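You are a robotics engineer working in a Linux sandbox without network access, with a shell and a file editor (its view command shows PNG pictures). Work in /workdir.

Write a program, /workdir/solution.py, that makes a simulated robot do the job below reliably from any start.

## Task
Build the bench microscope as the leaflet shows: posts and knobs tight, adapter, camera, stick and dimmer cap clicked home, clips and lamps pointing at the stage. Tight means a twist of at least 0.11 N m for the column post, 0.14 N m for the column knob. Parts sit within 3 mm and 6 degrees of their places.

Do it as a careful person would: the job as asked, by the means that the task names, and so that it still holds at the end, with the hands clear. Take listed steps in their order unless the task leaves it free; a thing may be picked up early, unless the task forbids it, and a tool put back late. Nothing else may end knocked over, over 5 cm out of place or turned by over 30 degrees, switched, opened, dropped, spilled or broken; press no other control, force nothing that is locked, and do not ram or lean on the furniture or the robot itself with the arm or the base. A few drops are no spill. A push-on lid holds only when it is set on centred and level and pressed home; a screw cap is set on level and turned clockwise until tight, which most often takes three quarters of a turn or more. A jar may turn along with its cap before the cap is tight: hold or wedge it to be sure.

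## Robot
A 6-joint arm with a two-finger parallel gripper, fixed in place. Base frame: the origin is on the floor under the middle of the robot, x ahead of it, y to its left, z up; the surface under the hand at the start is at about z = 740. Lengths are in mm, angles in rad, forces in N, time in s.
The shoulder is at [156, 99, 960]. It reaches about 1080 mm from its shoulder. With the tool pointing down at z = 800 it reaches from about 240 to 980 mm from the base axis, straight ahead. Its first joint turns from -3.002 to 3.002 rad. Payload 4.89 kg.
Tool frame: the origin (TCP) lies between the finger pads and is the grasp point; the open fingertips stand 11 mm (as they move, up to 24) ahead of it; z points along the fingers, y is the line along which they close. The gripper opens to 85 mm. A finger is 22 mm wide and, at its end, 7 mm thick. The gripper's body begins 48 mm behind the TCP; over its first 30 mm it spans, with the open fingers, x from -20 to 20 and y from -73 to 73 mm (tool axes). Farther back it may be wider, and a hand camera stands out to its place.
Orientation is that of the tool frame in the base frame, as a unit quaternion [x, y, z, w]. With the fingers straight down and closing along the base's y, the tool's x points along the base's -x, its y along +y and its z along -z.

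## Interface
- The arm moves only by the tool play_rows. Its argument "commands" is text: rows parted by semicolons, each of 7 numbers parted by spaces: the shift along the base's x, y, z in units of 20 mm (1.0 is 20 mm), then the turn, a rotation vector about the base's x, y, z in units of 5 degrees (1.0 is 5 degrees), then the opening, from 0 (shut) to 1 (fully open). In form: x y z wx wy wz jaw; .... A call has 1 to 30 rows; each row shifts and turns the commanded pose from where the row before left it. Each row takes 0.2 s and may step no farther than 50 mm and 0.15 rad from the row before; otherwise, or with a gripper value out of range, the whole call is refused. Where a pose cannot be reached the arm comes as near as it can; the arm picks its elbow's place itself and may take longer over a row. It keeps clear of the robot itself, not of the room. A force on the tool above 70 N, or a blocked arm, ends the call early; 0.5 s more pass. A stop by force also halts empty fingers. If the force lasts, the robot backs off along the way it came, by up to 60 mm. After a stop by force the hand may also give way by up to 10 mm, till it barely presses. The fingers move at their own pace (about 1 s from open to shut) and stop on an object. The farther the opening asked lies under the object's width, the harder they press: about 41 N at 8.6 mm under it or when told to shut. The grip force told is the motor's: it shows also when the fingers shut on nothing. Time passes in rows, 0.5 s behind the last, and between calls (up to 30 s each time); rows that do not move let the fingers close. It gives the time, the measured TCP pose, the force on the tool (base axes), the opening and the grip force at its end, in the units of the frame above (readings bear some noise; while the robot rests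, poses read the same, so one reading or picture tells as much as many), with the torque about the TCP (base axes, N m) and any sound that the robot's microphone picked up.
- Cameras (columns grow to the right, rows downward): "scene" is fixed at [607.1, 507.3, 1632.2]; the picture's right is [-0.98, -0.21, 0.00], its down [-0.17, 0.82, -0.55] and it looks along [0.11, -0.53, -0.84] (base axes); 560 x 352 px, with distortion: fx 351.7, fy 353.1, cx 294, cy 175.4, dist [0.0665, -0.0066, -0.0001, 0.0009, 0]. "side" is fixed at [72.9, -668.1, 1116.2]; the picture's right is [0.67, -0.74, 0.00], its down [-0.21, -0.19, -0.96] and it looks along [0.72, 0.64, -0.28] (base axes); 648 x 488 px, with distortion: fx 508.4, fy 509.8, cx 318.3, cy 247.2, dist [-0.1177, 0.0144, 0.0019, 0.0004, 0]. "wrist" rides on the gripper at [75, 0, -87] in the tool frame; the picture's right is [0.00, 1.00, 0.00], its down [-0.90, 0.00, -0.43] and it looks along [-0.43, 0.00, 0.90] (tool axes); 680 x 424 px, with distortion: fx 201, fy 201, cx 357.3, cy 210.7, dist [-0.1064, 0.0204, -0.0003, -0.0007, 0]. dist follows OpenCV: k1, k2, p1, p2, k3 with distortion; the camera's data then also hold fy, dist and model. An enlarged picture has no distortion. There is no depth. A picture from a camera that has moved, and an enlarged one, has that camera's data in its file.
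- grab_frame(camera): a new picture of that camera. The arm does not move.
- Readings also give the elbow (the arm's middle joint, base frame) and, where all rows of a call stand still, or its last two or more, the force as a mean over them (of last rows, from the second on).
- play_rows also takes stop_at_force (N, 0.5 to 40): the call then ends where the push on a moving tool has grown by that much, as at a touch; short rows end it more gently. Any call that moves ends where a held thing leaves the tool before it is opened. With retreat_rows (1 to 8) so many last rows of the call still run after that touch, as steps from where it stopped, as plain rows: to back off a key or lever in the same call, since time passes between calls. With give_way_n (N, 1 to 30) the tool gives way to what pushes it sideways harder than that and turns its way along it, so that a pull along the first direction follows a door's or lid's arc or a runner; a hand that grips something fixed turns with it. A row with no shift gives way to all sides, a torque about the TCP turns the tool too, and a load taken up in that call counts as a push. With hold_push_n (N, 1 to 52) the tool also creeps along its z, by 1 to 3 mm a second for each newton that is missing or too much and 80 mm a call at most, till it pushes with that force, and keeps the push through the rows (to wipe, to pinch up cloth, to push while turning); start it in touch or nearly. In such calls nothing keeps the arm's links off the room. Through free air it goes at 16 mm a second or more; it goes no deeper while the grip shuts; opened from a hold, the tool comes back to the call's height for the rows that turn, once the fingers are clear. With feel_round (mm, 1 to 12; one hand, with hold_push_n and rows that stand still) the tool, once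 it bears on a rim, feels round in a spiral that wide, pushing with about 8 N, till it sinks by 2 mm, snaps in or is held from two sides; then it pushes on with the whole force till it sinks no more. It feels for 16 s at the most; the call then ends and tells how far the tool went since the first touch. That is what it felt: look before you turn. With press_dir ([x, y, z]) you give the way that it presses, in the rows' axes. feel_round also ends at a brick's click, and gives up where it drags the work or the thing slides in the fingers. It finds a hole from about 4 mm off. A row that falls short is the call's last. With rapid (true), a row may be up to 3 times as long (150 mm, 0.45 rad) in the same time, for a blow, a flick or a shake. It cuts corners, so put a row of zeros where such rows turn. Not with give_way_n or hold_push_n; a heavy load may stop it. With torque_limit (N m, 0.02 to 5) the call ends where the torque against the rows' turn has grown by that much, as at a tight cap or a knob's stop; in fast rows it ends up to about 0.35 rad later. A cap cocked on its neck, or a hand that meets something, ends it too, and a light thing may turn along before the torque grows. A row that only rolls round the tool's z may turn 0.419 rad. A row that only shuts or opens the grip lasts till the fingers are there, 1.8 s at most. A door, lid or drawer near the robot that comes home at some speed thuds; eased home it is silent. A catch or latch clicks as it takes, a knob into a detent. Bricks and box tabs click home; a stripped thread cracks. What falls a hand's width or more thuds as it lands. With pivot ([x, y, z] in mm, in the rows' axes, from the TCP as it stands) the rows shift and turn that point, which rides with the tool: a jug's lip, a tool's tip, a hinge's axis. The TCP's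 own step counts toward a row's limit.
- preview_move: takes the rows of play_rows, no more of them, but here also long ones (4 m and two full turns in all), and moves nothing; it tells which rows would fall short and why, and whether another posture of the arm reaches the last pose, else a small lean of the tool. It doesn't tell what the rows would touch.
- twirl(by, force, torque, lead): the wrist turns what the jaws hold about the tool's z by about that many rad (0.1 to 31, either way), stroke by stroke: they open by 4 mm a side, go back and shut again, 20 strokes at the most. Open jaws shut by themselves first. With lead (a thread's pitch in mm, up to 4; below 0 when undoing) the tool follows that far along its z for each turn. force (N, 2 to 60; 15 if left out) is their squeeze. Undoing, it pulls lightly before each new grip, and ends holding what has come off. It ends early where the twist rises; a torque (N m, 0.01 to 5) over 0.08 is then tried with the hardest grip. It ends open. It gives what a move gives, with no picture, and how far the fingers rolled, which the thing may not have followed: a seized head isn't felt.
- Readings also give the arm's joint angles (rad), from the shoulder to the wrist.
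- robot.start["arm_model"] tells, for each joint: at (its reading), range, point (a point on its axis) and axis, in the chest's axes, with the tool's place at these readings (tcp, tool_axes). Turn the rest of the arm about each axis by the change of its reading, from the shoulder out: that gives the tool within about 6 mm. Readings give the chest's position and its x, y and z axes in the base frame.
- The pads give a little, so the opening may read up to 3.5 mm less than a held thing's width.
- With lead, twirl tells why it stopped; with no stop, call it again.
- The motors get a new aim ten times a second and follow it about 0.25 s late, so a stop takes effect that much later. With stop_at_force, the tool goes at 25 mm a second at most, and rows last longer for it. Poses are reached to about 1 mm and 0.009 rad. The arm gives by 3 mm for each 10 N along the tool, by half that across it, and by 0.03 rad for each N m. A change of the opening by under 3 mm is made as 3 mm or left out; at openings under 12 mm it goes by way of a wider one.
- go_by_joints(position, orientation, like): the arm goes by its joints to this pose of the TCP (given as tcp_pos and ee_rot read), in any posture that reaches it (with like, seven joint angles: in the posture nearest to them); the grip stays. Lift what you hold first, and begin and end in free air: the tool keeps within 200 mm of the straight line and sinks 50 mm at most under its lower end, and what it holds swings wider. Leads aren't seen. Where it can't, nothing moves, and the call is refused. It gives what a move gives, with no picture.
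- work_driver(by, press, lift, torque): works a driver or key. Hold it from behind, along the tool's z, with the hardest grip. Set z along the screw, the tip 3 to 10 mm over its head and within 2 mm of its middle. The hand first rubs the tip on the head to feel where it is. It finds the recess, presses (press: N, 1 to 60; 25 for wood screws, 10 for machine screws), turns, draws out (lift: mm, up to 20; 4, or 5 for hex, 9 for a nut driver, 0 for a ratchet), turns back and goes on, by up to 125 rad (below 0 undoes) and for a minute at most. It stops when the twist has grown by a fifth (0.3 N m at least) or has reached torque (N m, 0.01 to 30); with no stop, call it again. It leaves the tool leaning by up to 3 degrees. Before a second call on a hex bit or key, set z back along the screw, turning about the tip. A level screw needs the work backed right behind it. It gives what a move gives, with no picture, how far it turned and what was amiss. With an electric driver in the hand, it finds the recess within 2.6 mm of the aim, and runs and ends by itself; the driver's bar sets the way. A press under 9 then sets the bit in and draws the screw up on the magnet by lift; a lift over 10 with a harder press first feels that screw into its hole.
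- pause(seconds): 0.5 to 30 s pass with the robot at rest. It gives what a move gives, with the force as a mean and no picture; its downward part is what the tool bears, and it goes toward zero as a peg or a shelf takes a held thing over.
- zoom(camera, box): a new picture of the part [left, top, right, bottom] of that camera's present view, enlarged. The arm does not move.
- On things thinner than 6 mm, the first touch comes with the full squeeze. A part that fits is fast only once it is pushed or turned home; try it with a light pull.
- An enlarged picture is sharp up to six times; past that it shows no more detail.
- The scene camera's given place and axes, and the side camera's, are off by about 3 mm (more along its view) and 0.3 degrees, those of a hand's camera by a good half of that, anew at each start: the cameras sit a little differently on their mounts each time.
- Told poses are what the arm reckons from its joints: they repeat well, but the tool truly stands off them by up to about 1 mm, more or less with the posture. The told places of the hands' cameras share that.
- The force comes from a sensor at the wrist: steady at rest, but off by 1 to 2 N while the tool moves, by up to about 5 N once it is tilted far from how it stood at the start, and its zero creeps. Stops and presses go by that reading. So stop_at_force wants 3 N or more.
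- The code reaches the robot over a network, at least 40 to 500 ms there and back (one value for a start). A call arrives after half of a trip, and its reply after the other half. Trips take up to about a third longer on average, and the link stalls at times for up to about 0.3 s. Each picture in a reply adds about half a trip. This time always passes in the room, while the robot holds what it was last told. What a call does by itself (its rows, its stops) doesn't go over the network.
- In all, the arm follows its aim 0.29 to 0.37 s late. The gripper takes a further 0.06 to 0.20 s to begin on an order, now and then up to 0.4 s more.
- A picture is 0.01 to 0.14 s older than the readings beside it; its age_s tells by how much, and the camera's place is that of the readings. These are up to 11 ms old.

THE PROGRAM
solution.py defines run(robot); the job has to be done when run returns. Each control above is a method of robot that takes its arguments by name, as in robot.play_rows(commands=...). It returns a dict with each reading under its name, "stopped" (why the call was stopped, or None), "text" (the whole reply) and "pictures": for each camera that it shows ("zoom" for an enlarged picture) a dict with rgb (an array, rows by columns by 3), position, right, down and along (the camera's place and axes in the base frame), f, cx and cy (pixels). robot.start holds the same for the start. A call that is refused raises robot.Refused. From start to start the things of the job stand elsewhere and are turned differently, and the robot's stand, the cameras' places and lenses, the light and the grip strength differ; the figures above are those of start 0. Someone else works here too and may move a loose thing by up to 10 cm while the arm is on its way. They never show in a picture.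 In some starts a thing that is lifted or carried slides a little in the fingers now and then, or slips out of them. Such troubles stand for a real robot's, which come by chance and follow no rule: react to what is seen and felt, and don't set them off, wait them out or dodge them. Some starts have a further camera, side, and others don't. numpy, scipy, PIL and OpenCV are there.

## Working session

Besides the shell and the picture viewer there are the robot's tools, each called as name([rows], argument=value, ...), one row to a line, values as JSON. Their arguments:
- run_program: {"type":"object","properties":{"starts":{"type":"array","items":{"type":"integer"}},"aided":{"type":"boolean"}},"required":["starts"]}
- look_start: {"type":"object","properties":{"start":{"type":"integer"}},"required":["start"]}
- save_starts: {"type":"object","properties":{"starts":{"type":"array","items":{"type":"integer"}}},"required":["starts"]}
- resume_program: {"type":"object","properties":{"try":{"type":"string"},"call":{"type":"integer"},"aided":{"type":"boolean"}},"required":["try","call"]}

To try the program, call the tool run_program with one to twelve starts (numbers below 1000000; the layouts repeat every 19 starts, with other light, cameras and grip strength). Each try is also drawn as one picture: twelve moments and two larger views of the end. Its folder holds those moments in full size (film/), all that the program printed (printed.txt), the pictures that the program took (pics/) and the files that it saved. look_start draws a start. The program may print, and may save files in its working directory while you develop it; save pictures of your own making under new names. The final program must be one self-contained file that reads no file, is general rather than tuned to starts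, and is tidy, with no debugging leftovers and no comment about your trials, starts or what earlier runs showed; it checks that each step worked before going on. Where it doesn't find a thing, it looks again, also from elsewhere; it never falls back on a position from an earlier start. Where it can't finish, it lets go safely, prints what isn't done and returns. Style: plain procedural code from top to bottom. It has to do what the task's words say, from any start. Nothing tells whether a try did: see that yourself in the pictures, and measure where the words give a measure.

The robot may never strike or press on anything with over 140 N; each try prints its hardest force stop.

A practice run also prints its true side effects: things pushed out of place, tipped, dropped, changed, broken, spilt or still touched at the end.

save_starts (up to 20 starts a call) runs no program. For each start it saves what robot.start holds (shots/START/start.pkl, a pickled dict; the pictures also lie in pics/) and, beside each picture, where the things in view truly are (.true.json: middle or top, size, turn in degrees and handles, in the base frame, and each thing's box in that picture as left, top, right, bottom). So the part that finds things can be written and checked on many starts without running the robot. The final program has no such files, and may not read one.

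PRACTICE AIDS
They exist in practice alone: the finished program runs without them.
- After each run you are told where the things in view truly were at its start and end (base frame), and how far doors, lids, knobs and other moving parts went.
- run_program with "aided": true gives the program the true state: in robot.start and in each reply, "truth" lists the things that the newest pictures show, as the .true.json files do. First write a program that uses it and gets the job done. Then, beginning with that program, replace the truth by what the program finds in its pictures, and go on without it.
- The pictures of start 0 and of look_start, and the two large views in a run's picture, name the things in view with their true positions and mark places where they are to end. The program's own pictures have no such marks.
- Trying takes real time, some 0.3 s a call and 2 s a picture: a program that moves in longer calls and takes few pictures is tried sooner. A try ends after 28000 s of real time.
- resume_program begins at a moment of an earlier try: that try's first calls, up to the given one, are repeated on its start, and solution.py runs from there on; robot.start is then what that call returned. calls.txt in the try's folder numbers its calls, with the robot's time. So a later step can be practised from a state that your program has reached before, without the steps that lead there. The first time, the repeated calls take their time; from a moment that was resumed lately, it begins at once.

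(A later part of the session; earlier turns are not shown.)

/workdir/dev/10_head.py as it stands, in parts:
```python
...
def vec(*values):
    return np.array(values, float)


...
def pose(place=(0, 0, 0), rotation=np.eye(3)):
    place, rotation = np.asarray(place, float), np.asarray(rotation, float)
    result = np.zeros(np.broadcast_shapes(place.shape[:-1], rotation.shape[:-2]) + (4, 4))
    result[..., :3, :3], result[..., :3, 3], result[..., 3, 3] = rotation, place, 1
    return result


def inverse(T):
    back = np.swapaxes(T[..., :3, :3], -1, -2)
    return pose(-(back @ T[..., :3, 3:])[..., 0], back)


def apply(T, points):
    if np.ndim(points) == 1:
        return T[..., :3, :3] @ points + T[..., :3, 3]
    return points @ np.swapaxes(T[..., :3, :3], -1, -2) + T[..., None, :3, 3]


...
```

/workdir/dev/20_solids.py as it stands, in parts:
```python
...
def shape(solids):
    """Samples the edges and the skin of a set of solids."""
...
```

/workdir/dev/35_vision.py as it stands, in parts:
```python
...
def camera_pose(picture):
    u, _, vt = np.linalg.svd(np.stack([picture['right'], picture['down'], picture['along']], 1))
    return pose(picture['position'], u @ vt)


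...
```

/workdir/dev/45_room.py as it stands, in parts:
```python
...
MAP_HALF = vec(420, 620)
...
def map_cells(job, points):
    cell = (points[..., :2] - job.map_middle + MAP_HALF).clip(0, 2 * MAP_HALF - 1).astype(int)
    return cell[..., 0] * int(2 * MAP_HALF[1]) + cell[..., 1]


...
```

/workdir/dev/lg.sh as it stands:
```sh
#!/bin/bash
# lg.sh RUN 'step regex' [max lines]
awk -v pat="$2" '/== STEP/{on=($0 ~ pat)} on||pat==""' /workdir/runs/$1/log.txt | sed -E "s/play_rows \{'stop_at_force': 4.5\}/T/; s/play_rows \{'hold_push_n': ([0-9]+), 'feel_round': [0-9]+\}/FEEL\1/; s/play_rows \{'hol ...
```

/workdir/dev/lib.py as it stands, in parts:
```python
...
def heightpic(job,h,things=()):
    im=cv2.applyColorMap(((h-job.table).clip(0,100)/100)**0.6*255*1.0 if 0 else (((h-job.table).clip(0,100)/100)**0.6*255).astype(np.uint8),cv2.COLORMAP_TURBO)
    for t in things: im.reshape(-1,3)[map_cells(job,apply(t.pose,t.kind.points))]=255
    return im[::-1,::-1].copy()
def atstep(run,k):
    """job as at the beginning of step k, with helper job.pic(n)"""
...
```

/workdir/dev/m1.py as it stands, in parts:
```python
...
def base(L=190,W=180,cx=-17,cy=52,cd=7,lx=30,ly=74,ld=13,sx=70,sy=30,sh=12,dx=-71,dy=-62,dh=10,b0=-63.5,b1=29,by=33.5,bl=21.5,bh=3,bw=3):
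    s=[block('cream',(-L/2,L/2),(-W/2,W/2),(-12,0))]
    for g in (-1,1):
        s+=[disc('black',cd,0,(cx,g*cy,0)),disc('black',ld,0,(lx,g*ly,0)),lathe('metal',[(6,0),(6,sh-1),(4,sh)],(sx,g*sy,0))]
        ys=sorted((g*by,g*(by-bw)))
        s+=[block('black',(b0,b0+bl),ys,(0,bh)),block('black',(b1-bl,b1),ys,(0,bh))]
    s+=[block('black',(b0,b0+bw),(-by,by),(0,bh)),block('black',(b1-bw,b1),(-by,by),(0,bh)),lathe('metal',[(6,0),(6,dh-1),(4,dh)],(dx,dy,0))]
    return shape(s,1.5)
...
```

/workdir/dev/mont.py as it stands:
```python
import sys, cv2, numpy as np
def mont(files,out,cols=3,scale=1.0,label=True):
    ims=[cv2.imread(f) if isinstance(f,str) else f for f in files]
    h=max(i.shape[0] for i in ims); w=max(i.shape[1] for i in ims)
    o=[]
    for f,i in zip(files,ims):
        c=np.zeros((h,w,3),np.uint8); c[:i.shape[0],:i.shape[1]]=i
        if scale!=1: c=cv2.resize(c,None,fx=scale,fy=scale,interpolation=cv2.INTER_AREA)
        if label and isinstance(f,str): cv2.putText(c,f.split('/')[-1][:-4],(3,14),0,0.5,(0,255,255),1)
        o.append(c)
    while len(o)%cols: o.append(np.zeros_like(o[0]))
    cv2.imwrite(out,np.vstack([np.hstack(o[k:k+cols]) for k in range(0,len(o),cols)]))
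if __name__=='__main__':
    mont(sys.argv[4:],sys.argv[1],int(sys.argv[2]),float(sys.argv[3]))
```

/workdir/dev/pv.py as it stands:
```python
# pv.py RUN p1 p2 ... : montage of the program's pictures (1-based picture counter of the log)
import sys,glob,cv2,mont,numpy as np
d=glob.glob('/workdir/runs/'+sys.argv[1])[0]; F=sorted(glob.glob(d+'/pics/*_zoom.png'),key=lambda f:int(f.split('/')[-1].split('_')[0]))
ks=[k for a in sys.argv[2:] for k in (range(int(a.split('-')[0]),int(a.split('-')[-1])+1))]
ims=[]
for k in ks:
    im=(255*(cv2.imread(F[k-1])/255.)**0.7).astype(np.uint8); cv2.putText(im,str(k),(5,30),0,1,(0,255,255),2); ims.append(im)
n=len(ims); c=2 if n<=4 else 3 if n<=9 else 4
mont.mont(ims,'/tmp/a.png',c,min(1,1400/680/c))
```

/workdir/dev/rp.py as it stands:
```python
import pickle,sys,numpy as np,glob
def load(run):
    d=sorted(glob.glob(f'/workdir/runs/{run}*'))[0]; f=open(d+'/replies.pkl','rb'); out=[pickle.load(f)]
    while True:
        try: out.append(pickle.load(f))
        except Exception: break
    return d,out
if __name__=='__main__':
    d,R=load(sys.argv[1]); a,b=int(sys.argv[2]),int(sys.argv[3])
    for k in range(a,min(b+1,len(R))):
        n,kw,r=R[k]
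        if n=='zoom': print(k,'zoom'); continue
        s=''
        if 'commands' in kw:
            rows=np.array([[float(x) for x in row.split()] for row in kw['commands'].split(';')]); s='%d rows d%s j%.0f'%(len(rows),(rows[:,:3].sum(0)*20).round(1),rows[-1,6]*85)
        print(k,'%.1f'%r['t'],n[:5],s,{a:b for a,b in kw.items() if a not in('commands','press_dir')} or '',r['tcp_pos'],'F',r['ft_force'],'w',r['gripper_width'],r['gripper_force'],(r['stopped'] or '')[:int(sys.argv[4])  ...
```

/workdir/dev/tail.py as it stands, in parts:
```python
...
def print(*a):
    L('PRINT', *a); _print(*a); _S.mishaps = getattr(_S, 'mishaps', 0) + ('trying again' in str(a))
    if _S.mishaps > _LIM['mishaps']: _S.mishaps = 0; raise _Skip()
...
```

```bash
cd /workdir/dev; grep -v "grip ok\|sighted\|picked" ../runs/035_start92/log.txt | cut -c1-150 | grep -v "^ *[0-9]* c[0-9]* p[0-9]* inspect True" | head -90
```

```text
   3 c2 p1 base [616.9 -72.7 766. ] 0.74
  19 c10 p5 cal ['0.88', '0.20', '0.46', '0.25'] [619.9 -71.1 765.8] [0.4 1.8 0.7]
  78 c60 p30 cal ['0.84', '0.23', '0.45', '0.16'] [619.9 -71.2 766. ] [0.3 1.9 0.5]
  78 c60 p30 STOCK cpu 39 arm:0.67 plate:0.79 stand:1.00 camera:0.54 monitor:0.64 light:0.67 lens:0.66 tube:0.78 tube:0.65 adapter:0.70 cap:0.64 knob:
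  78 c60 p30 == STEP 0 dimmer cap cpu 45 real 246 mem 267
 117 c66 p33 plan 6.6s cost 4.3 w22 lean 0 open 32/32 tilt 0/0 at [ 0.   0.  28.3] to (-71.3 -62.2 0.0 t0 y15)
 156 c87 p37     play_rows {'stop_at_force': 4.5} [-71.3 -62.3  28.8] F [0.3, -0.1, 0.8] w 21.8 stopped in row 5: TOUCH; the commanded pos []
 157 c88 p37     play_rows {'hold_push_n': 9} [-71.1 -62.5  28.6] F [-1.4, 0.8, 8.3] w 21.8  []
 160 c90 p37     play_rows {'hold_push_n': 20} [-71.4 -62.2  27.7] F [-3.8, 2.5, 18.6] w 21.8  ['snap']
 160 c91 p37 sink True off [-0.2 -0.1  0.2] F [-0.5  0.5  3.7]
 169 c98 p39 == STEP 1 stage plate cpu 53 real 336 mem 267
 178 c104 p42 plan 0.1s cost 4.8 w60 lean 0 open 70/70 tilt 0/0 at [ 0.   0.  20.1] to (-18.0 -0.0 0.0 t0 y-180)
 207 c124 p46 sink True off [ 0.1 -0.1  0.5] F [ 0.5 -0.5  3.1]
 215 c131 p48 == STEP 2 stage clip cpu 54 real 377 mem 267
 224 c137 p51 plan 0.8s cost 3.8 w13 lean 352 open 23/23 tilt 9/8 at [-2.3  0.  42.3] to (-17.9 -52.0 -10.0 t0 y90)
 261 c157 p55     play_rows {'stop_at_force': 4.5} [-16.9 -54.7  41.2] F [0.0, 0.7, 0.3] w 12.9 stopped in row 7: TOUCH; the commanded pos []
 262 c158 p55     play_rows {'hold_push_n': 9} [-17.1 -54.4  32.5] F [-1.0, 0.6, 6.1] w 12.9  []
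 263 c159 p55 sink True off [0.3 0.3 0.1] F [0.1 0.1 0.4]
 273 c166 p57 == STEP 3 stage clip cpu 56 real 427 mem 330
 280 c172 p60 plan 0.2s None
 280 c172 p60 plan 0.2s None
 280 c172 p60 plan 1.5s cost 12.6 w0 lean 97 open 19/11 tilt 36/12 at [27.  22.8 18.8] to (-24.6 -237.0 -11.5 t90 y-36)
 280 c172 p60 plan 0.6s cost 14.2 w13 lean 330 open 19/19 tilt 60/30 at [ 0.  16.7 43.4] to (-18.1 52.0 -10.0 t0 y-90)
 280 c172 p60 plan 0.5s cost 11.2 w0 lean 97 open 19/11 tilt 36/12 at [27.  22.8 18.8] to (-43.2 -256.9 -11.5 t90 y44)
 315 c189 p63     play_rows {'stop_at_force': 4.5} [  -9.6 -251.7    9.4] F [0.6, 0.5, 0.0] w 0.7 stopped in row 9: TOUCH; the commanded pos []
 327 c198 p66 plan 0.2s cost 12.0 w13 lean 330 open 19/19 tilt 60/30 at [ 0.  15.6 44.1] to (-18.1 52.0 -10.0 t0 y-90)
 360 c215 p69 grip SLIP w 12.9 0.59 0.55 0.73 0.44 0.41 [-4.8 -0.5  3.5] [ 5.7  0.2 12. ]
 364 c218 p70 grip SLIP w 12.9 0.76 0.78 0.53 0.57 0.73 [-0.1 -0.1 -0.2] [0.4 0.4 0.4]
 375 c226 p72     play_rows {'stop_at_force': 4.5} [-1.  56.8 43.6] F [0.5, 2.4, -1.5] w 12.9 stopped in row 6: TOUCH; the commanded pos []
 376 c227 p72     play_rows {'hold_push_n': 9} [-0.7 56.6 43.1] F [-1.4, 2.0, 9.5] w 12.9  []
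 380 c229 p72     play_rows {'stop_at_force': 7} [ 1.2 56.7 44.2] F [0.5, 2.4, -1.7] w 12.9 stopped in row 10: TOUCH; the commanded po []
 385 c232 p72 sink True off [-1.  -0.4 -0.1] F [0.5 2.  2.2]
 398 c240 p74 == STEP 4 column post cpu 62 real 554 mem 330
 406 c246 p77 plan 0.3s cost 2.4 w16 lean 0 open 26/26 tilt 0/0 at [ 0.  0. 88.] to (68.0 -29.9 0.0 t0 y-75)
 436 c267 p81     play_rows {'stop_at_force': 4.5} [ 68.5 -30.3  90.5] F [0.0, 0.0, -2.3] w 15.5 stopped in row 2: TOUCH; the commanded pos []
 436 c267 p81 sink True off [ 0.2 -0.2  3.4] F [ 0.   0.  -2.3]
 500 c268 p81     twirl {'by': 30, 'torque': 0.16, 'lead': 1} [ 68.2 -30.3  88.5] F [-0.1, 0.3, 0.0] w 24.8  [18.5]
 520 c269 p81     twirl {'by': 30, 'torque': 0.16, 'lead': 1} [ 68.4 -30.4  88.8] F [-0.3, 0.5, 0.0] w 24.8 the twist at the wrist rose to the torque 
 528 c276 p83 == STEP 5 column post cpu 63 real 751 mem 330
 535 c282 p86 plan 0.2s cost 2.3 w16 lean 0 open 26/26 tilt 0/0 at [ 0.  0. 88.] to (68.0 30.1 0.0 t0 y-15)
 563 c302 p90     play_rows {'stop_at_force': 4.5} [68.8 29.7 90.9] F [1.1, 0.0, -3.4] w 15.9 stopped in row 1: TOUCH; the commanded pos []
 563 c302 p90 sink True off [ 0.2 -0.2  3.1] F [ 1.1  0.  -3.4]
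 625 c303 p90     twirl {'by': 30, 'torque': 0.16, 'lead': 1} [68.3 29.9 86.6] F [-0.3, 0.1, 0.1] w 24.8  [18.326]
 646 c304 p90     twirl {'by': 30, 'torque': 0.16, 'lead': 1} [68.3 29.8 86.8] F [-0.3, 0.1, -0.1] w 24.8 the twist at the wrist rose to the torque as
 653 c311 p92 == STEP 6 spacer tube cpu 64 real 928 mem 330
 661 c317 p95 plan 10.1s cost 3.4 w26 lean 15 open 36/36 tilt 15/15 at [ 2.5  0.  70.3] to (68.0 -29.9 0.0 t0 y-90)
 705 c339 p99 sink True off [ 0.3 -0.4  0. ] F [-0.7  0.6  3.1]
 715 c346 p101 == STEP 7 spacer tube cpu 76 real 988 mem 330
 722 c352 p104 plan 0.1s None
 722 c352 p104 plan 0.9s cost 4.4 w26 lean 270 open 36/36 tilt 0/0 at [16. -0. 37.] to (-50.3 -234.2 -5.0 t90 y140)
 722 c352 p104 plan 0.0s None
 722 c352 p104 plan 4.1s cost 7.3 w26 lean 240 open 36/36 tilt 30/60 at [15.6 -0.  28. ] to (68.0 30.1 74.0 t180 y0)
 722 c352 p104 plan 0.1s cost 2.9 w26 lean 270 open 36/36 tilt 0/0 at [16. -0. 37.] to (-50.3 -234.2 -5.0 t90 y140)
 758 c369 p107     play_rows {'stop_at_force': 4.5} [ -22.7 -258.1   11.4] F [-0.8, 0.3, 0.3] w 25.2 stopped in row 9: TOUCH; the commanded pos []
 770 c378 p110 plan 0.2s cost 5.8 w26 lean 240 open 36/36 tilt 30/60 at [15.6 -0.  28. ] to (68.0 30.1 74.0 t180 y0)
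 809 c401 p114 sink True off [-0.2 -0.2 -0.3] F [ 1.2  4.3 -3.3]
 818 c408 p116 == STEP 8 side lamp cpu 83 real 1097 mem 330
 827 c414 p119 plan 0.9s cost 4.4 w16 lean 345 open 26/26 tilt 16/15 at [ 0.9  0.  73.1] to (30.1 -74.0 -11.0 t0 y123)
 867 c435 p123     play_rows {'stop_at_force': 4.5} [ 29.3 -73.2  72. ] F [-1.1, 1.3, 0.9] w 15.9 stopped in row 7: TOUCH; the commanded pos []
 868 c436 p123     play_rows {'hold_push_n': 9} [ 29.5 -73.   63.4] F [-0.6, 1.1, 0.4] w 15.9  []
 870 c437 p123     play_rows {'hold_push_n': 18} [ 29.7 -73.5  61.2] F [-4.0, 3.0, 17.7] w 15.9  []
 870 c438 p123 sink True off [-0.2 -0.1 -0.4] F [-0.8  1.4  0.4]
 882 c446 p125 == STEP 9 side lamp cpu 85 real 1158 mem 331
 890 c452 p128 plan 0.7s cost 4.7 w16 lean 345 open 26/26 tilt 15/15 at [ 0.9  0.  73.1] to (29.9 74.0 -11.0 t0 y-123)
 907 c463 p130 grip SLIP w 15.5 0.13 0.23 0.20 0.29 0.29 [-10.1  -6.1  13.4] [ 13.6 -17.5  -6.6]
 917 c468 p131 grip SLIP w 15.5 0.25 0.69 0.74 0.62 0.56 [13.  -5.6 -8.6] [14.7 20.9 -7.4]
 920 c471 p132 grip SLIP w 15.5 0.73 0.74 0.74 0.74 0.61 [ 0. -0. -0.] [0.4 0.4 0.2]
 935 c481 p134 sink True off [ 0.1  0.1 -0.3] F [-0.3 -0.2  1.9]
 946 c488 p136 == STEP 22 stage clip cpu 88 real 1568 mem 331
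 952 c493 p138 == STEP 23 stage clip cpu 88 real 1573 mem 331
 956 c497 p140 == STEP 28 side lamp cpu 88 real 1577 mem 331
 961 c501 p142 == STEP 10 lens arm cpu 89 real 1582 mem 331
 968 c507 p145 plan 0.1s cost 2.9 w32 lean 0 open 42/42 tilt 0/0 at [-48.2   0.   32.1] to (68.0 0.1 74.0 t0 y0)
 998 c530 p149 sink True off [-0.3  0.   0.2] F [-0.7 -0.1 -0.9]
1006 c537 p151 == STEP 11 column knob cpu 90 real 1658 mem 331
1014 c543 p154 plan 0.8s cost 3.2 w28 lean 0 open 38/38 tilt 0/0 at [ 0.   0.  34.9] to (68.0 -29.9 94.0 t0 y-15)
1043 c564 p158     play_rows {'stop_at_force': 4.5} [ 68.8 -30.3 132.5] F [0.6, -0.7, -1.5] w 28.1 stopped in row 1: TOUCH; the commanded pos []
1043 c564 p158 sink True off [ 0.6 -0.4  3.4] F [ 0.6 -0.7 -1.5]
1109 c565 p158     twirl {'by': 30, 'torque': 0.2, 'lead': 1} [ 68.2 -30.8 129.8] F [-0.7, 0.2, 0.1] w 41.4  [18.5]
1131 c566 p158     twirl {'by': 30, 'torque': 0.2, 'lead': 1} [ 68.3 -30.1 130.1] F [-1.0, -0.1, -0.2] w 41.4 the twist at the wrist rose to the torqu
1137 c572 p160 == STEP 12 column knob cpu 92 real 2025 mem 331
1145 c578 p163 plan 4.9s cost 6.9 w28 lean 345 open 38/38 tilt 15/15 at [ 0.   4.9 35.3] to (68.0 30.1 94.0 t0 y60)
1179 c598 p167     play_rows {'stop_at_force': 4.5} [ 63.   32.9 134.3] F [-0.7, -1.4, 1.0] w 27.8 stopped in row 1: TOUCH; the commanded pos []
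1179 c598 p167 sink True off [-0.3  0.1  4.3] F [-0.7 -1.4  1. ]
1186 c605 p169 plan 0.9s cost 5.0 w28 lean 0 open 38/38 tilt 0/0 at [ 0.   0.  38.6] to (68.2 30.7 94.0 t0 y0)
1202 c615 p170     play_rows {'stop_at_force': 4.5} [ 68.1  29.8 135.7] F [-0.3, -0.6, 0.8] w 28.1 stopped in row 5: TOUCH; the commanded pos []
1202 c615 p170 sink True off [-0.1 -0.6  3.5] F [-0.3 -0.6  0.8]
1264 c616 p170     twirl {'by': 30, 'torque': 0.2, 'lead': 1} [ 67.9  29.8 133.5] F [-0.4, 0.2, 0.6] w 41.1  [17.104]
1288 c617 p170     twirl {'by': 30, 'torque': 0.2, 'lead': 1} [ 67.9  30.1 133.6] F [-0.4, -0.2, 0.6] w 41.1 the twist at the wrist rose to the torque
1296 c623 p172 == STEP 13 ring light cpu 99 real 2300 mem 331
```

View /workdir/runs/035_start92/film.png

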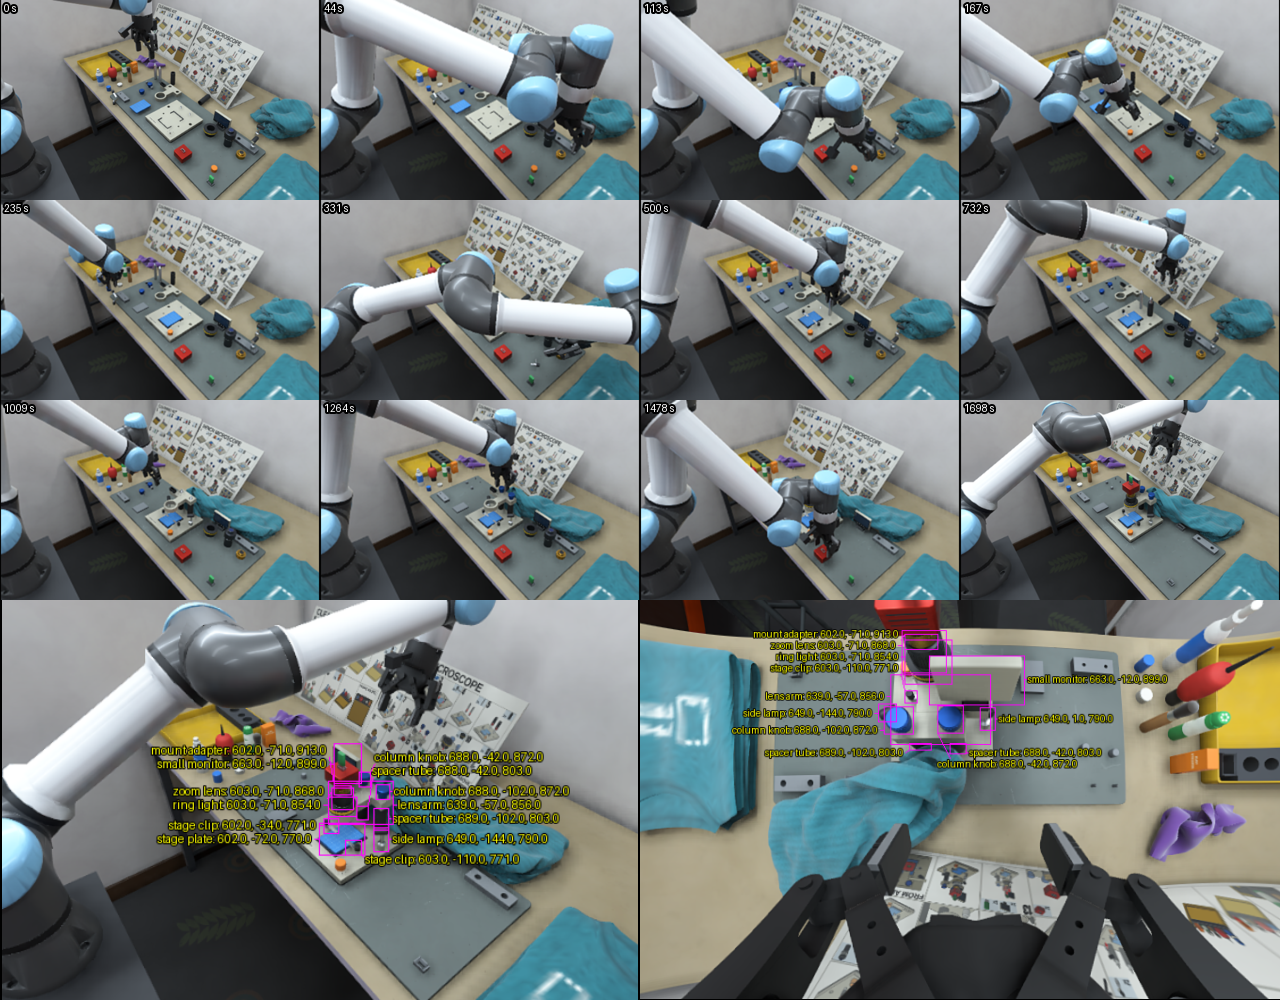

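```bash
cd /workdir/dev; ./lg.sh 035_start92 'STEP 9 ' 10 150; python rp.py 035_start92 452 470 | cut -c1-150; python pv.py 035_start92 126-133
```

```text
c446 p125 == STEP 9 side lamp cpu 85 real 1158 mem 331
c452 p128 inspect True 0.51 (209.6 -280.4 -25.5 t0 y-57) moved 0.6 
c452 p128 plan 0.7s cost 4.7 w16 lean 345 open 26/26 tilt 15/15 at [ 0.9 0. 73.1] to (29.9 74.0 -11.0 t0 y-123)
c460 p129 picked w 15.5 last look q0.56 s1.00 [ 0.2 -0.4 -0. ] err [-0.1 0. -0.4]
c463 p130 grip SLIP w 15.5 0.13 0.23 0.20 0.29 0.29 [-10.1 -6.1 13.4] [ 13.6 -17.5 -6.6]
c468 p131 grip SLIP w 15.5 0.25 0.69 0.74 0.62 0.56 [13. -5.6 -8.6] [14.7 20.9 -7.4]
c471 p132 grip SLIP w 15.5 0.73 0.74 0.74 0.74 0.61 [ 0. -0. -0.] [0.4 0.4 0.2]
c475 p133 grip ok w 15.5 0.73 0.70 0.73 0.67 0.72 [-0.1 0.3 -0. ] [-0.4 -0.2 -0.3]
c476 p134 sighted e0.75 s0.58 [0.3 0. 0. ]
c481 p134 sink True off [ 0.1 0.1 -0.3] F [-0.3 -0.2 1.9]
452 zoom
453 893.9 play_ 12 rows d[ -77.  -123.3  -10.4] j85  [829.5, -352.1, 877.1] F [0.3, -0.3, 0.6] w 84.7 0.1 
454 zoom
455 895.6 play_ 1 rows d[0. 0. 0.] j26  [829.4, -352.3, 877.1] F [0.0, 0.0, 0.5] w 26.3 0.0 
456 897.5 play_ 6 rows d[  0.6  -0.1 -24.3] j26 {'stop_at_force': 4.5} [830.3, -352.9, 853.1] F [-0.5, 0.1, 0.9] w 26.3 0.1 
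457 898.5 play_ 2 rows d[-0.2  0.3 -8.3] j26 {'stop_at_force': 4.5} [830.0, -352.3, 844.9] F [-0.4, -0.3, 1.0] w 26.3 0.1 
458 900.4 play_ 6 rows d[  0.   -0.1 -23.4] j26 {'stop_at_force': 4.5} [830.6, -352.4, 821.7] F [-0.7, -0.2, 1.1] w 26.3 0.3 
459 901.8 play_ 4 rows d[ 0.  0. -8.] j26 {'stop_at_force': 4.5} [830.1, -352.4, 813.1] F [-0.5, -0.3, 1.2] w 26.3 0.1 
460 903.2 play_ 1 rows d[0. 0. 0.] j0  [830.0, -352.3, 815.3] F [0.0, -0.3, 3.8] w 15.5 42.4 
461 905.3 play_ 7 rows d[ 0.  0. 16.] j0 {'stop_at_force': 8} [830.1, -352.1, 829.3] F [-0.4, -0.4, -0.4] w 15.5 41.2 
462 907.1 play_ 6 rows d[  0.    0.  111.1] j0  [830.3, -351.7, 940.1] F [-0.5, -0.2, -0.4] w 15.5 42.2 
463 zoom
464 908.4 play_ 2 rows d[ 0.   0.  34.1] j0  [830.3, -352.0, 974.0] F [-0.2, -0.4, -0.7] w 15.5 42.3 
465 911.9 play_ 14 rows d[-186.8  356.5  -21.3] j0  [643.0, 4.5, 953.5] F [-0.6, -0.2, 1.3] w 15.5 41.7 
466 915.9 play_ 17 rows d[  0.3  -0.4 -76.1] j0 {'stop_at_force': 4.5} [643.4, 4.4, 877.3] F [-0.8, -0.8, 1.3] w 15.5 41.7 
467 917.0 play_ 2 rows d[-0.1 -0.2 -7.9] j0 {'stop_at_force': 4.5} [643.3, 4.4, 868.8] F [-0.8, -0.6, 1.0] w 15.5 42.2 
468 zoom
469 919.3 play_ 7 rows d[ 0.  0. 16.] j0 {'stop_at_force': 8} [643.6, 4.2, 885.2] F [-0.4, -0.7, 0.0] w 15.5 41.9 
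470 920.5 play_ 3 rows d[ 0.   0.  58.2] j0  [643.0, 4.1, 943.3] F [-0.7, -0.5, 0.2] w 15.5 41.6 
```

View /tmp/a.png

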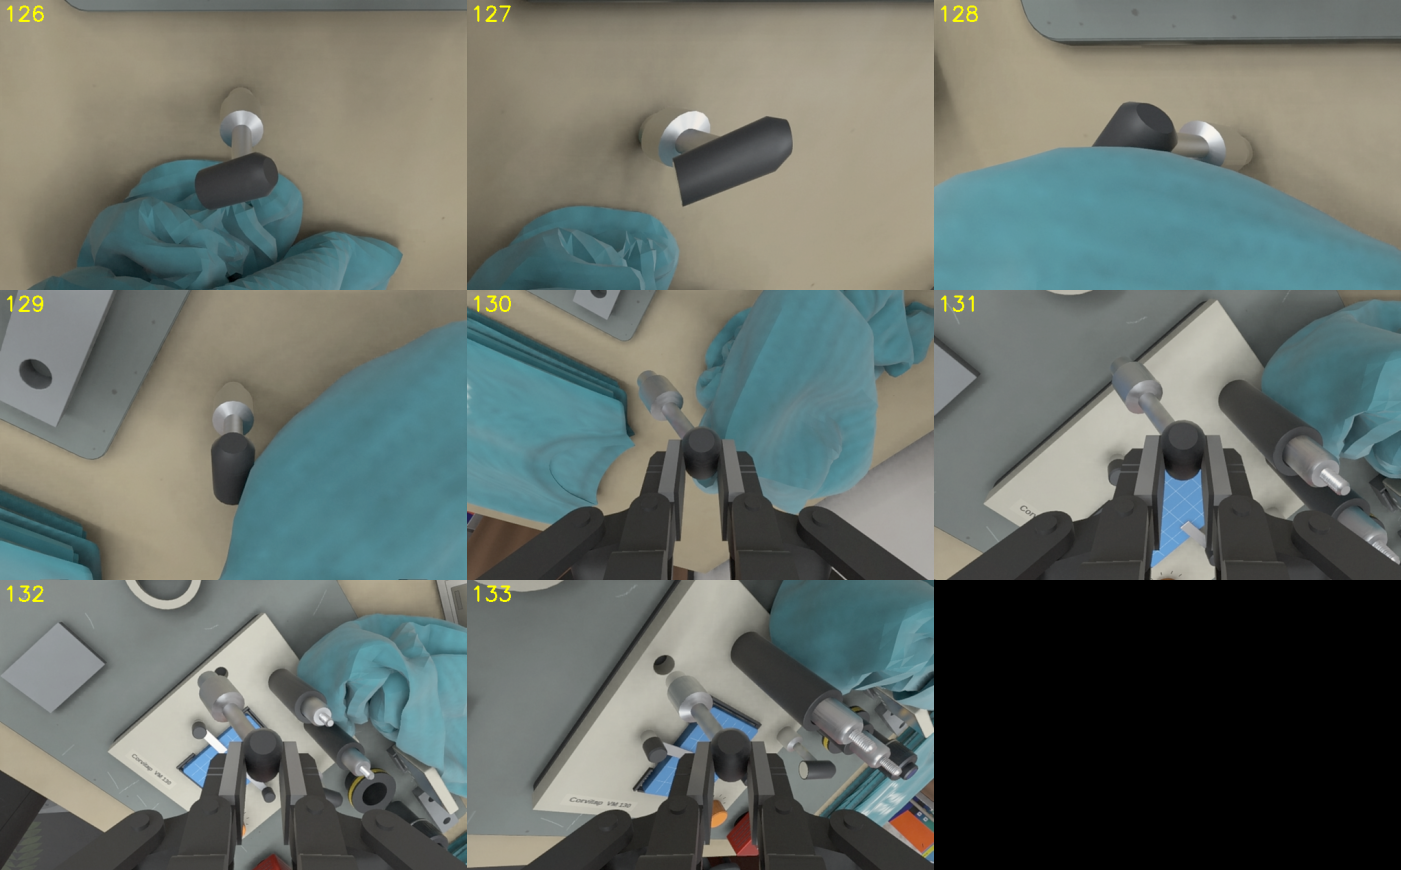

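```bash
cd /workdir/dev; cat 45_room.py; cat > e.py <<'E'
from lib import *
job=atstep('035_start92',9)
im=heightpic(job,job.floor,[t for t in job.things if t.kind.name=='side lamp'])
print(im.shape, job.map_middle, MAP_HALF)
p=job.base.pose[:3,3]+vec(209.6,-280.4,0)
for dx in range(-20,121,20): print(dx,[int(job.floor.ravel()[map_cells(job,(p+vec(dx,dy,0))[None])[0]]-job.table) for dy in range(-100,101,20)])
cv2.imwrite('/tmp/a.png',cv2.resize(im,None,fx=1100/im.shape[1],fy=1100/im.shape[1],interpolation=0))
E
python e.py
```

```text
# ---------------------------------------------------------------- the room that the hand needs

# The hand always comes and goes straight down and up, so maps of heights (1 mm cells) tell where it fits.
MAP_HALF = vec(420, 620)
MARGINS, MARGIN_COSTS = (1, 3, 7, 14), vec(1.5, 0.6, 0.25)
LINK_SKIN = 62 * directions(120)[60:]


def map_cells(job, points):
    cell = (points[..., :2] - job.map_middle + MAP_HALF).clip(0, 2 * MAP_HALF - 1).astype(int)
    return cell[..., 0] * int(2 * MAP_HALF[1]) + cell[..., 1]


def map_points(job, spacing):
    """The middles of the map's cells, if these were some mm wide."""
    points = grid(vec(*job.map_middle, 0), *(MAP_HALF - spacing / 2), spacing)
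    return points.reshape(*(2 * MAP_HALF / spacing).astype(int), 3)


def heap(job, heights, points):
    np.maximum.at(heights.reshape(-1), map_cells(job, points), points[:, 2])


def room(job, but=None):
    """For each cell of the map, the height of what is within each margin of it; one thing may be left out."""
    things = [thing for thing in job.things if thing is not but]
    key = [thing.pose.tobytes() for thing in things]
    if job.room is None or job.room.key != key or job.room.floor is not job.floor:
        heights, layers = job.floor.copy(), []
        heap(job, heights, np.vstack([np.zeros((0, 3))] + [apply(thing.pose, thing.kind.points) for thing in things]))
        for margin in range(1, MARGINS[-1] + 1):
            heights = cv2.dilate(heights, cv2.getStructuringElement(cv2.MORPH_RECT if margin % 2 else cv2.MORPH_CROSS, (3, 3)))
            if margin in MARGINS:
                layers.append(heights.ravel())
        job.room = Record(key=key, floor=job.floor, layers=np.stack(layers, 1))
    return job.room.layers


def clutter_heights(job, views):
    """Heights of all that is not a known part: ground, and what no view shows to be empty above it."""
    for view in views:
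        prepare(view, job.things)
        view.covered = cv2.dilate(view.covered, np.ones((3, 3), np.uint8))
    bare = job.colours[[STUFFS.index('mat'), STUFFS.index('table')]].max(0) > 0.2
    columns = map_points(job, 4)
    rise = np.zeros(columns.shape[:2], np.float32)
    columns[..., 2] = ground(job, columns)
    growing = np.flatnonzero(np.ones(rise.shape))
    for level in range(4, 200, 4):
        points = columns.reshape(-1, 3)[growing] + level * Z
        empty, filled, framed = np.zeros((3, len(points)))
        for view in views:
            pixels = project(view, points)[0]
            index = cells(view, *pixels.T)
            free, plain = view.covered.take(index) == 0, bare[view.colours.take(index)]
            empty += free & plain
            filled += free & ~plain
            framed += in_picture(view, pixels)
        rise.ravel()[growing[((filled >= 2) | (framed < 2)) & (empty <= 0.2 * filled)]] = level + 2
        growing = growing[rise.ravel()[growing] > level - 10]
    # No view tells the height of what is broad. Cloth and paper rise gently, and the floor does not rise at all.
    taken = cv2.morphologyEx((rise > 0).astype(np.uint8), cv2.MORPH_CLOSE, np.ones((4, 4)))
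    broad = cv2.morphologyEx(taken, cv2.MORPH_OPEN, cv2.getStructuringElement(cv2.MORPH_ELLIPSE, (17, 17)))
    slope = 22 + 2.2 * cv2.distanceTransform(taken, cv2.DIST_L2, 3)
    rise = np.where(cv2.dilate(broad, np.ones((9, 9))) > 0, np.minimum(rise, np.minimum(slope, 70)), rise)
    from_mat = columns - job.slabs[0].pose[:3, 3]
    rise[from_mat[..., 0] < np.where(broad, -155, -193)] = 0
    # The leaflet stands behind the mat and leans back; its paper is too like the table to be told by colour.
    rise = np.maximum(rise, 1.3 * (from_mat[..., 0] - 226) * (from_mat[..., 1] > -215))
    return (ground(job, map_points(job, 1)) + np.kron(rise, np.ones((4, 4)))).astype(np.float32)


@functools.lru_cache(64)
def hand_points(width, sparse=False):
    """Points all over the hand at an opening; the farther from the fingertips, the more room they claim."""
    random, points = np.random.default_rng(0), []
    for body in gripper(width):
        spacing, extra = (2, 0) if body.middle[2] > -22 else (4, 2) if body.middle[2] > -80 else (9, 6)
        rows = [body.corners] + [edge_samples(body, spacing * (4 if sparse else 1), random)[:, :3]]
        rows += [] if sparse else [skin_samples(body, 2 * spacing, random)[:, :3]]
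        points.append(np.vstack(rows) + extra * unit(np.vstack(rows) - body.middle))
    return np.vstack(points)


def link_points(job, tools):
    """Points on the undersides of the forearm and the wrist joints."""
    elbow, *wrist = arm_points(job.arm, joints_for(job.arm, tools)[0])[:4]
    middles = np.stack([*wrist, 0.75 * wrist[0] + 0.25 * elbow, (wrist[1] + wrist[2]) / 2], -2)
    return (middles[..., None, :] + LINK_SKIN).reshape(*tools.shape[:-2], -1, 3)


def headroom(job, layers, points):
    """How far sets of points are above the map, at each margin."""
    return np.min(points[..., 2:] - layers[map_cells(job, points)], -2)


def crowding(job, layers, points):
    """What it costs that sets of points come near to things; infinite if they would touch."""
    gaps = headroom(job, layers, points)
    cost = 2 / np.maximum(gaps[..., 0], 0.8) + (gaps[..., 1:] < 0.8) @ MARGIN_COSTS
    return np.where(gaps[..., 0] > 0.8, cost, np.inf)


def free_spots(job, layers, count, radius):
    """Places on mat or base plate that are far from everything and easy to reach: rows of x, y, z and a cost."""
    points = map_points(job, 4)
    points[..., 2] = ground(job, points)
    level = (np.abs(layers[map_cells(job, points), 1] - points[..., 2]) < 1) & (points[..., 2] > job.table)
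    spare = 4 * cv2.distanceTransform(level.astype(np.uint8), cv2.DIST_L2, 3) - radius
    costs = 8 / np.maximum(spare + 6, 1) + np.maximum(-spare, 0) + np.abs(np.linalg.norm(points[..., :2], axis=-1) - 660) / 600
    costs[~level] = np.inf
    spots = []
    while len(spots) < count and (not spots or costs.min() < spots[0][3] + 2):
        spots.append(np.r_[points.reshape(-1, 3)[costs.argmin()], costs.min()])
        costs[np.linalg.norm(points - spots[-1][:3], axis=-1) < 45] = np.inf
    return np.array(spots) - (0, 0, 0, spots[0][3])


(840, 1240, 3) [619.88264443 -71.19160945] [420. 620.]
-20 [0, 0, 0, 0, 0, 0, 0, 0, 0, 0, 0]
0 [0, 0, 0, 0, 0, 0, 0, 0, 0, 0, 0]
20 [0, 0, 0, 0, 0, 0, 0, 0, 0, 0, 0]
40 [0, 0, 0, 22, 28, 26, 24, 0, 0, 12, 12]
60 [0, 0, 26, 30, 37, 36, 32, 0, 0, 38, 38]
80 [0, 24, 33, 40, 45, 46, 36, 27, 24, 64, 64]
100 [25, 33, 39, 48, 55, 51, 42, 37, 34, 90, 90]
120 [33, 40, 34, 34, 63, 57, 52, 48, 43, 116, 116]
```

View /tmp/a.png

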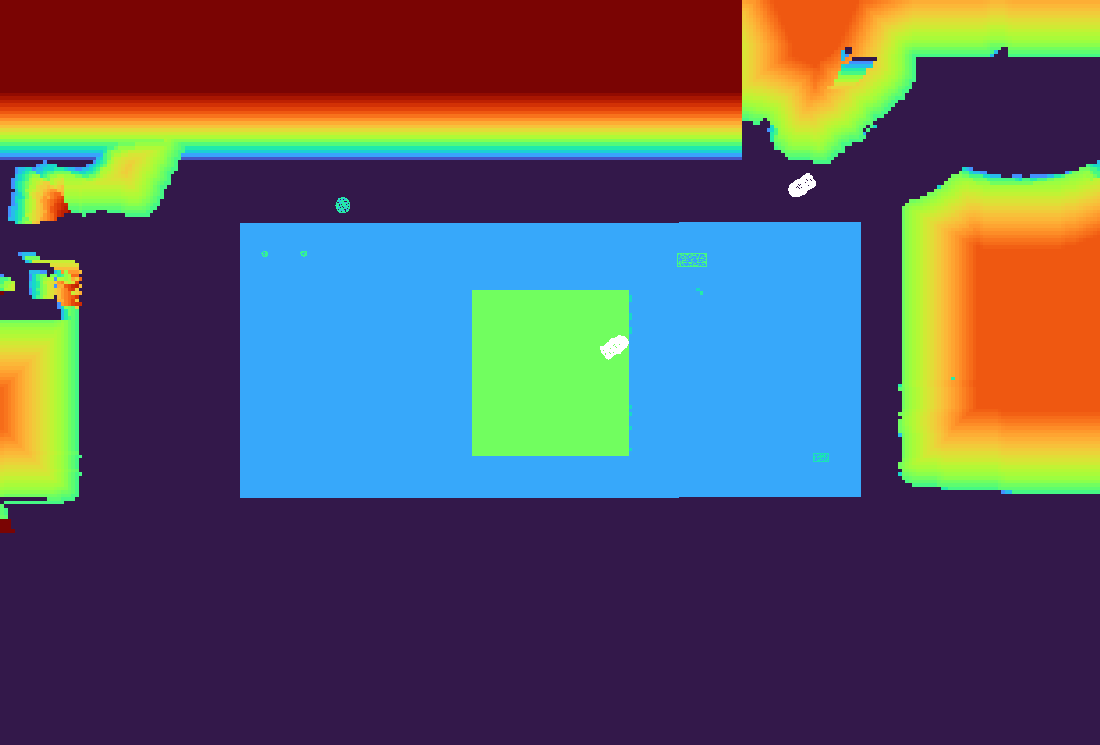

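```bash
cd /workdir/dev; python rp.py 035_start92 446 453 | cut -c1-150; ls ../runs/035_start92/pics | head -8; ls -l --time-style=full-iso ../runs/035_start92/pics/*zoom.png | sort -t/ -k5 -n | sed -n '124,134p' | awk '{print $7,$9}' | cut -c1-8,19-; python - <<'E'
from PIL import Image
import glob
d='/workdir/runs/035_start92/'
f=sorted(glob.glob(d+'film/*.png'))
W=Image.new('RGB',(1400,900))
W.paste(Image.open(f[7]).crop((380,100,640,330)).resize((520,460),Image.LANCZOS),(0,0))
import pickle
s=pickle.load(open(d+'replies.pkl','rb'))
for i,(k,v) in enumerate(s['pictures'].items()):
    m=Image.fromarray(v['rgb']); print(k,m.size); m=m.resize((700,int(700*m.height/m.width))); W.paste(m,[(700,0),(0,460),(700,440)][i])
W.save('/tmp/a.png')
E
```

```text
446 zoom
447 885.2 play_ 12 rows d[ 104.4 -340.3  -15.3] j85  [823.6, -355.6, 890.0] F [-0.8, -0.5, 1.8] w 84.7 0.1 
448 zoom
449 887.2 play_ 6 rows d[ 74.2 -95.2  -8.3] j85  [897.6, -450.1, 881.1] F [-1.0, 0.0, 1.2] w 84.7 0.0 
450 zoom
451 889.7 play_ 9 rows d[  8.4 221.2   6.1] j85  [907.0, -229.5, 887.4] F [-0.5, 0.4, 0.2] w 84.7 0.0 
452 zoom
453 893.9 play_ 12 rows d[ -77.  -123.3  -10.4] j85  [829.5, -352.1, 877.1] F [0.3, -0.3, 0.6] w 84.7 0.1 
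000_scene.json
000_scene.png
000_side.json
000_side.png
000_wrist.json
000_wrist.png
002_zoom.json
002_zoom.png
00:00:00 ../runs/035_start92/pics/489_zoom.png
00:00:00 ../runs/035_start92/pics/491_zoom.png
00:00:00 ../runs/035_start92/pics/493_zoom.png
00:00:00 ../runs/035_start92/pics/495_zoom.png
00:00:00 ../runs/035_start92/pics/497_zoom.png
00:00:00 ../runs/035_start92/pics/499_zoom.png
00:00:00 ../runs/035_start92/pics/509_zoom.png
00:00:00 ../runs/035_start92/pics/514_zoom.png
00:00:00 ../runs/035_start92/pics/517_zoom.png
00:00:00 ../runs/035_start92/pics/521_zoom.png
00:00:00 ../runs/035_start92/pics/522_zoom.png
scene (560, 352)
wrist (680, 424)
side (648, 488)
```

View /tmp/a.png

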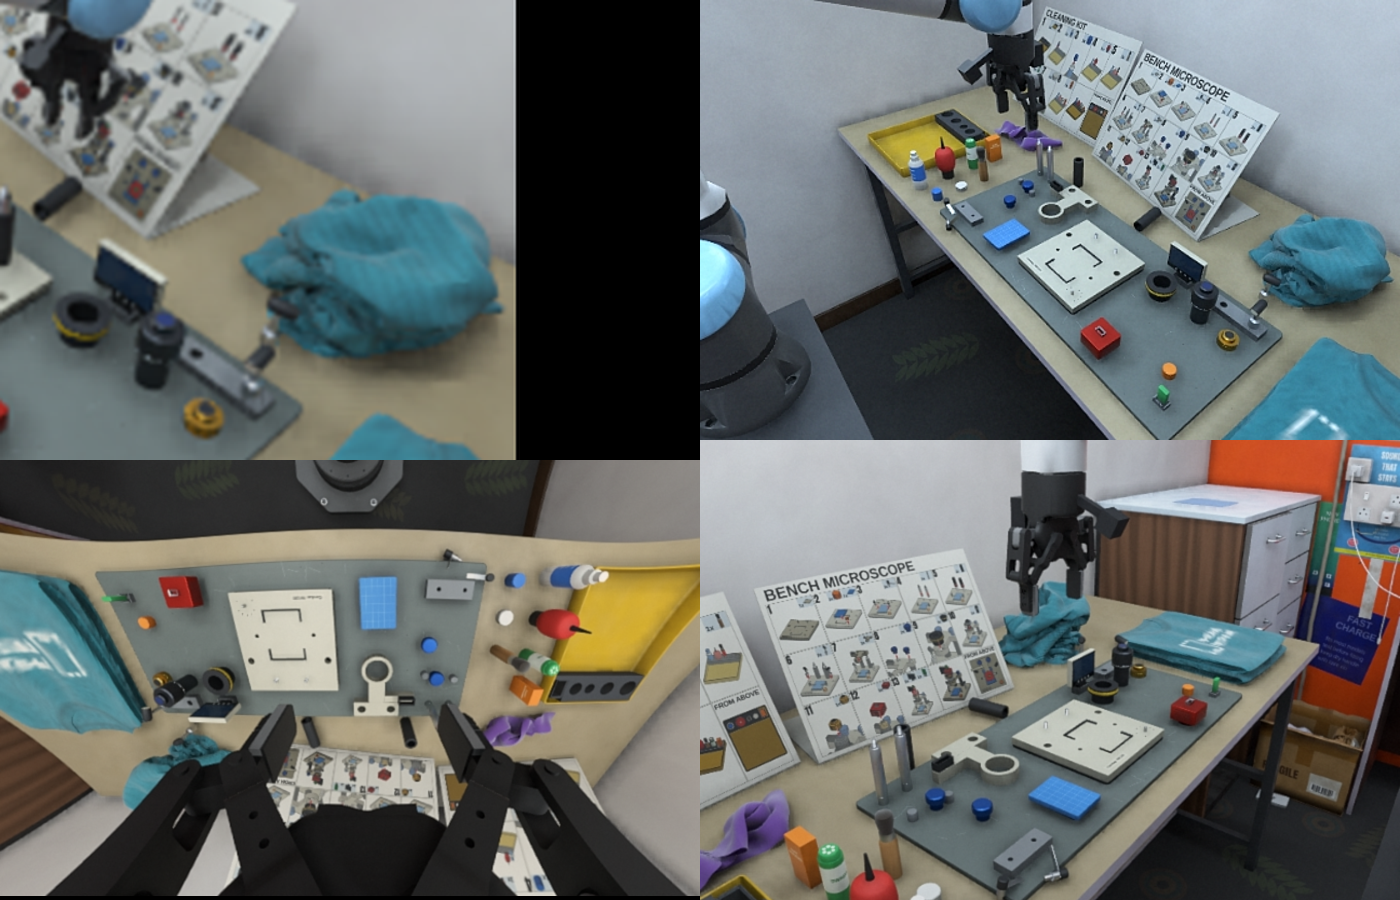

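```bash
cd /workdir/dev; cat > e.py <<'E'
from lib import *
import rp
ims=[]
runs={}
for d in sorted(glob.glob('/workdir/runs/02[23]_start*')+glob.glob('/workdir/runs/035_start*')):
    runs[int(d.split('start')[1])%19]=d
for L in range(19):
    d=runs[L]; s=pickle.load(open(d+'/replies.pkl','rb')); st=pickle.load(open(d+'/stock1.pkl','rb')); B=st['slabs'][1][:3,3]
    cam=s['pictures']['scene']; P=camera_pose(cam); K=np.array([[cam['f'],0,cam['cx']],[0,cam['fy'],cam['cy']],[0,0,1]])
    def px(p): return cv2.projectPoints(apply(inverse(P),np.array(p,float).reshape(-1,3)),np.zeros(3),np.zeros(3),K,np.array(cam['dist'],float))[0].reshape(-1,2)
    c=px(B+vec(250,-330,20))[0]; im=cam['rgb'][:,:,::-1]
    M=np.array([[1.3,0,140-1.3*c[0]],[0,1.3,115-1.3*c[1]]]); im=cv2.warpAffine(im,M,(280,230))
    cv2.putText(im,str(L),(4,18),0,0.6,(0,255,255),2); ims.append(im)
ims.append(0*ims[0])
cv2.imwrite('/tmp/a.png',np.vstack([np.hstack(ims[i:i+5]) for i in range(0,20,5)]))
E
python e.py
```

```text
(no output)
```

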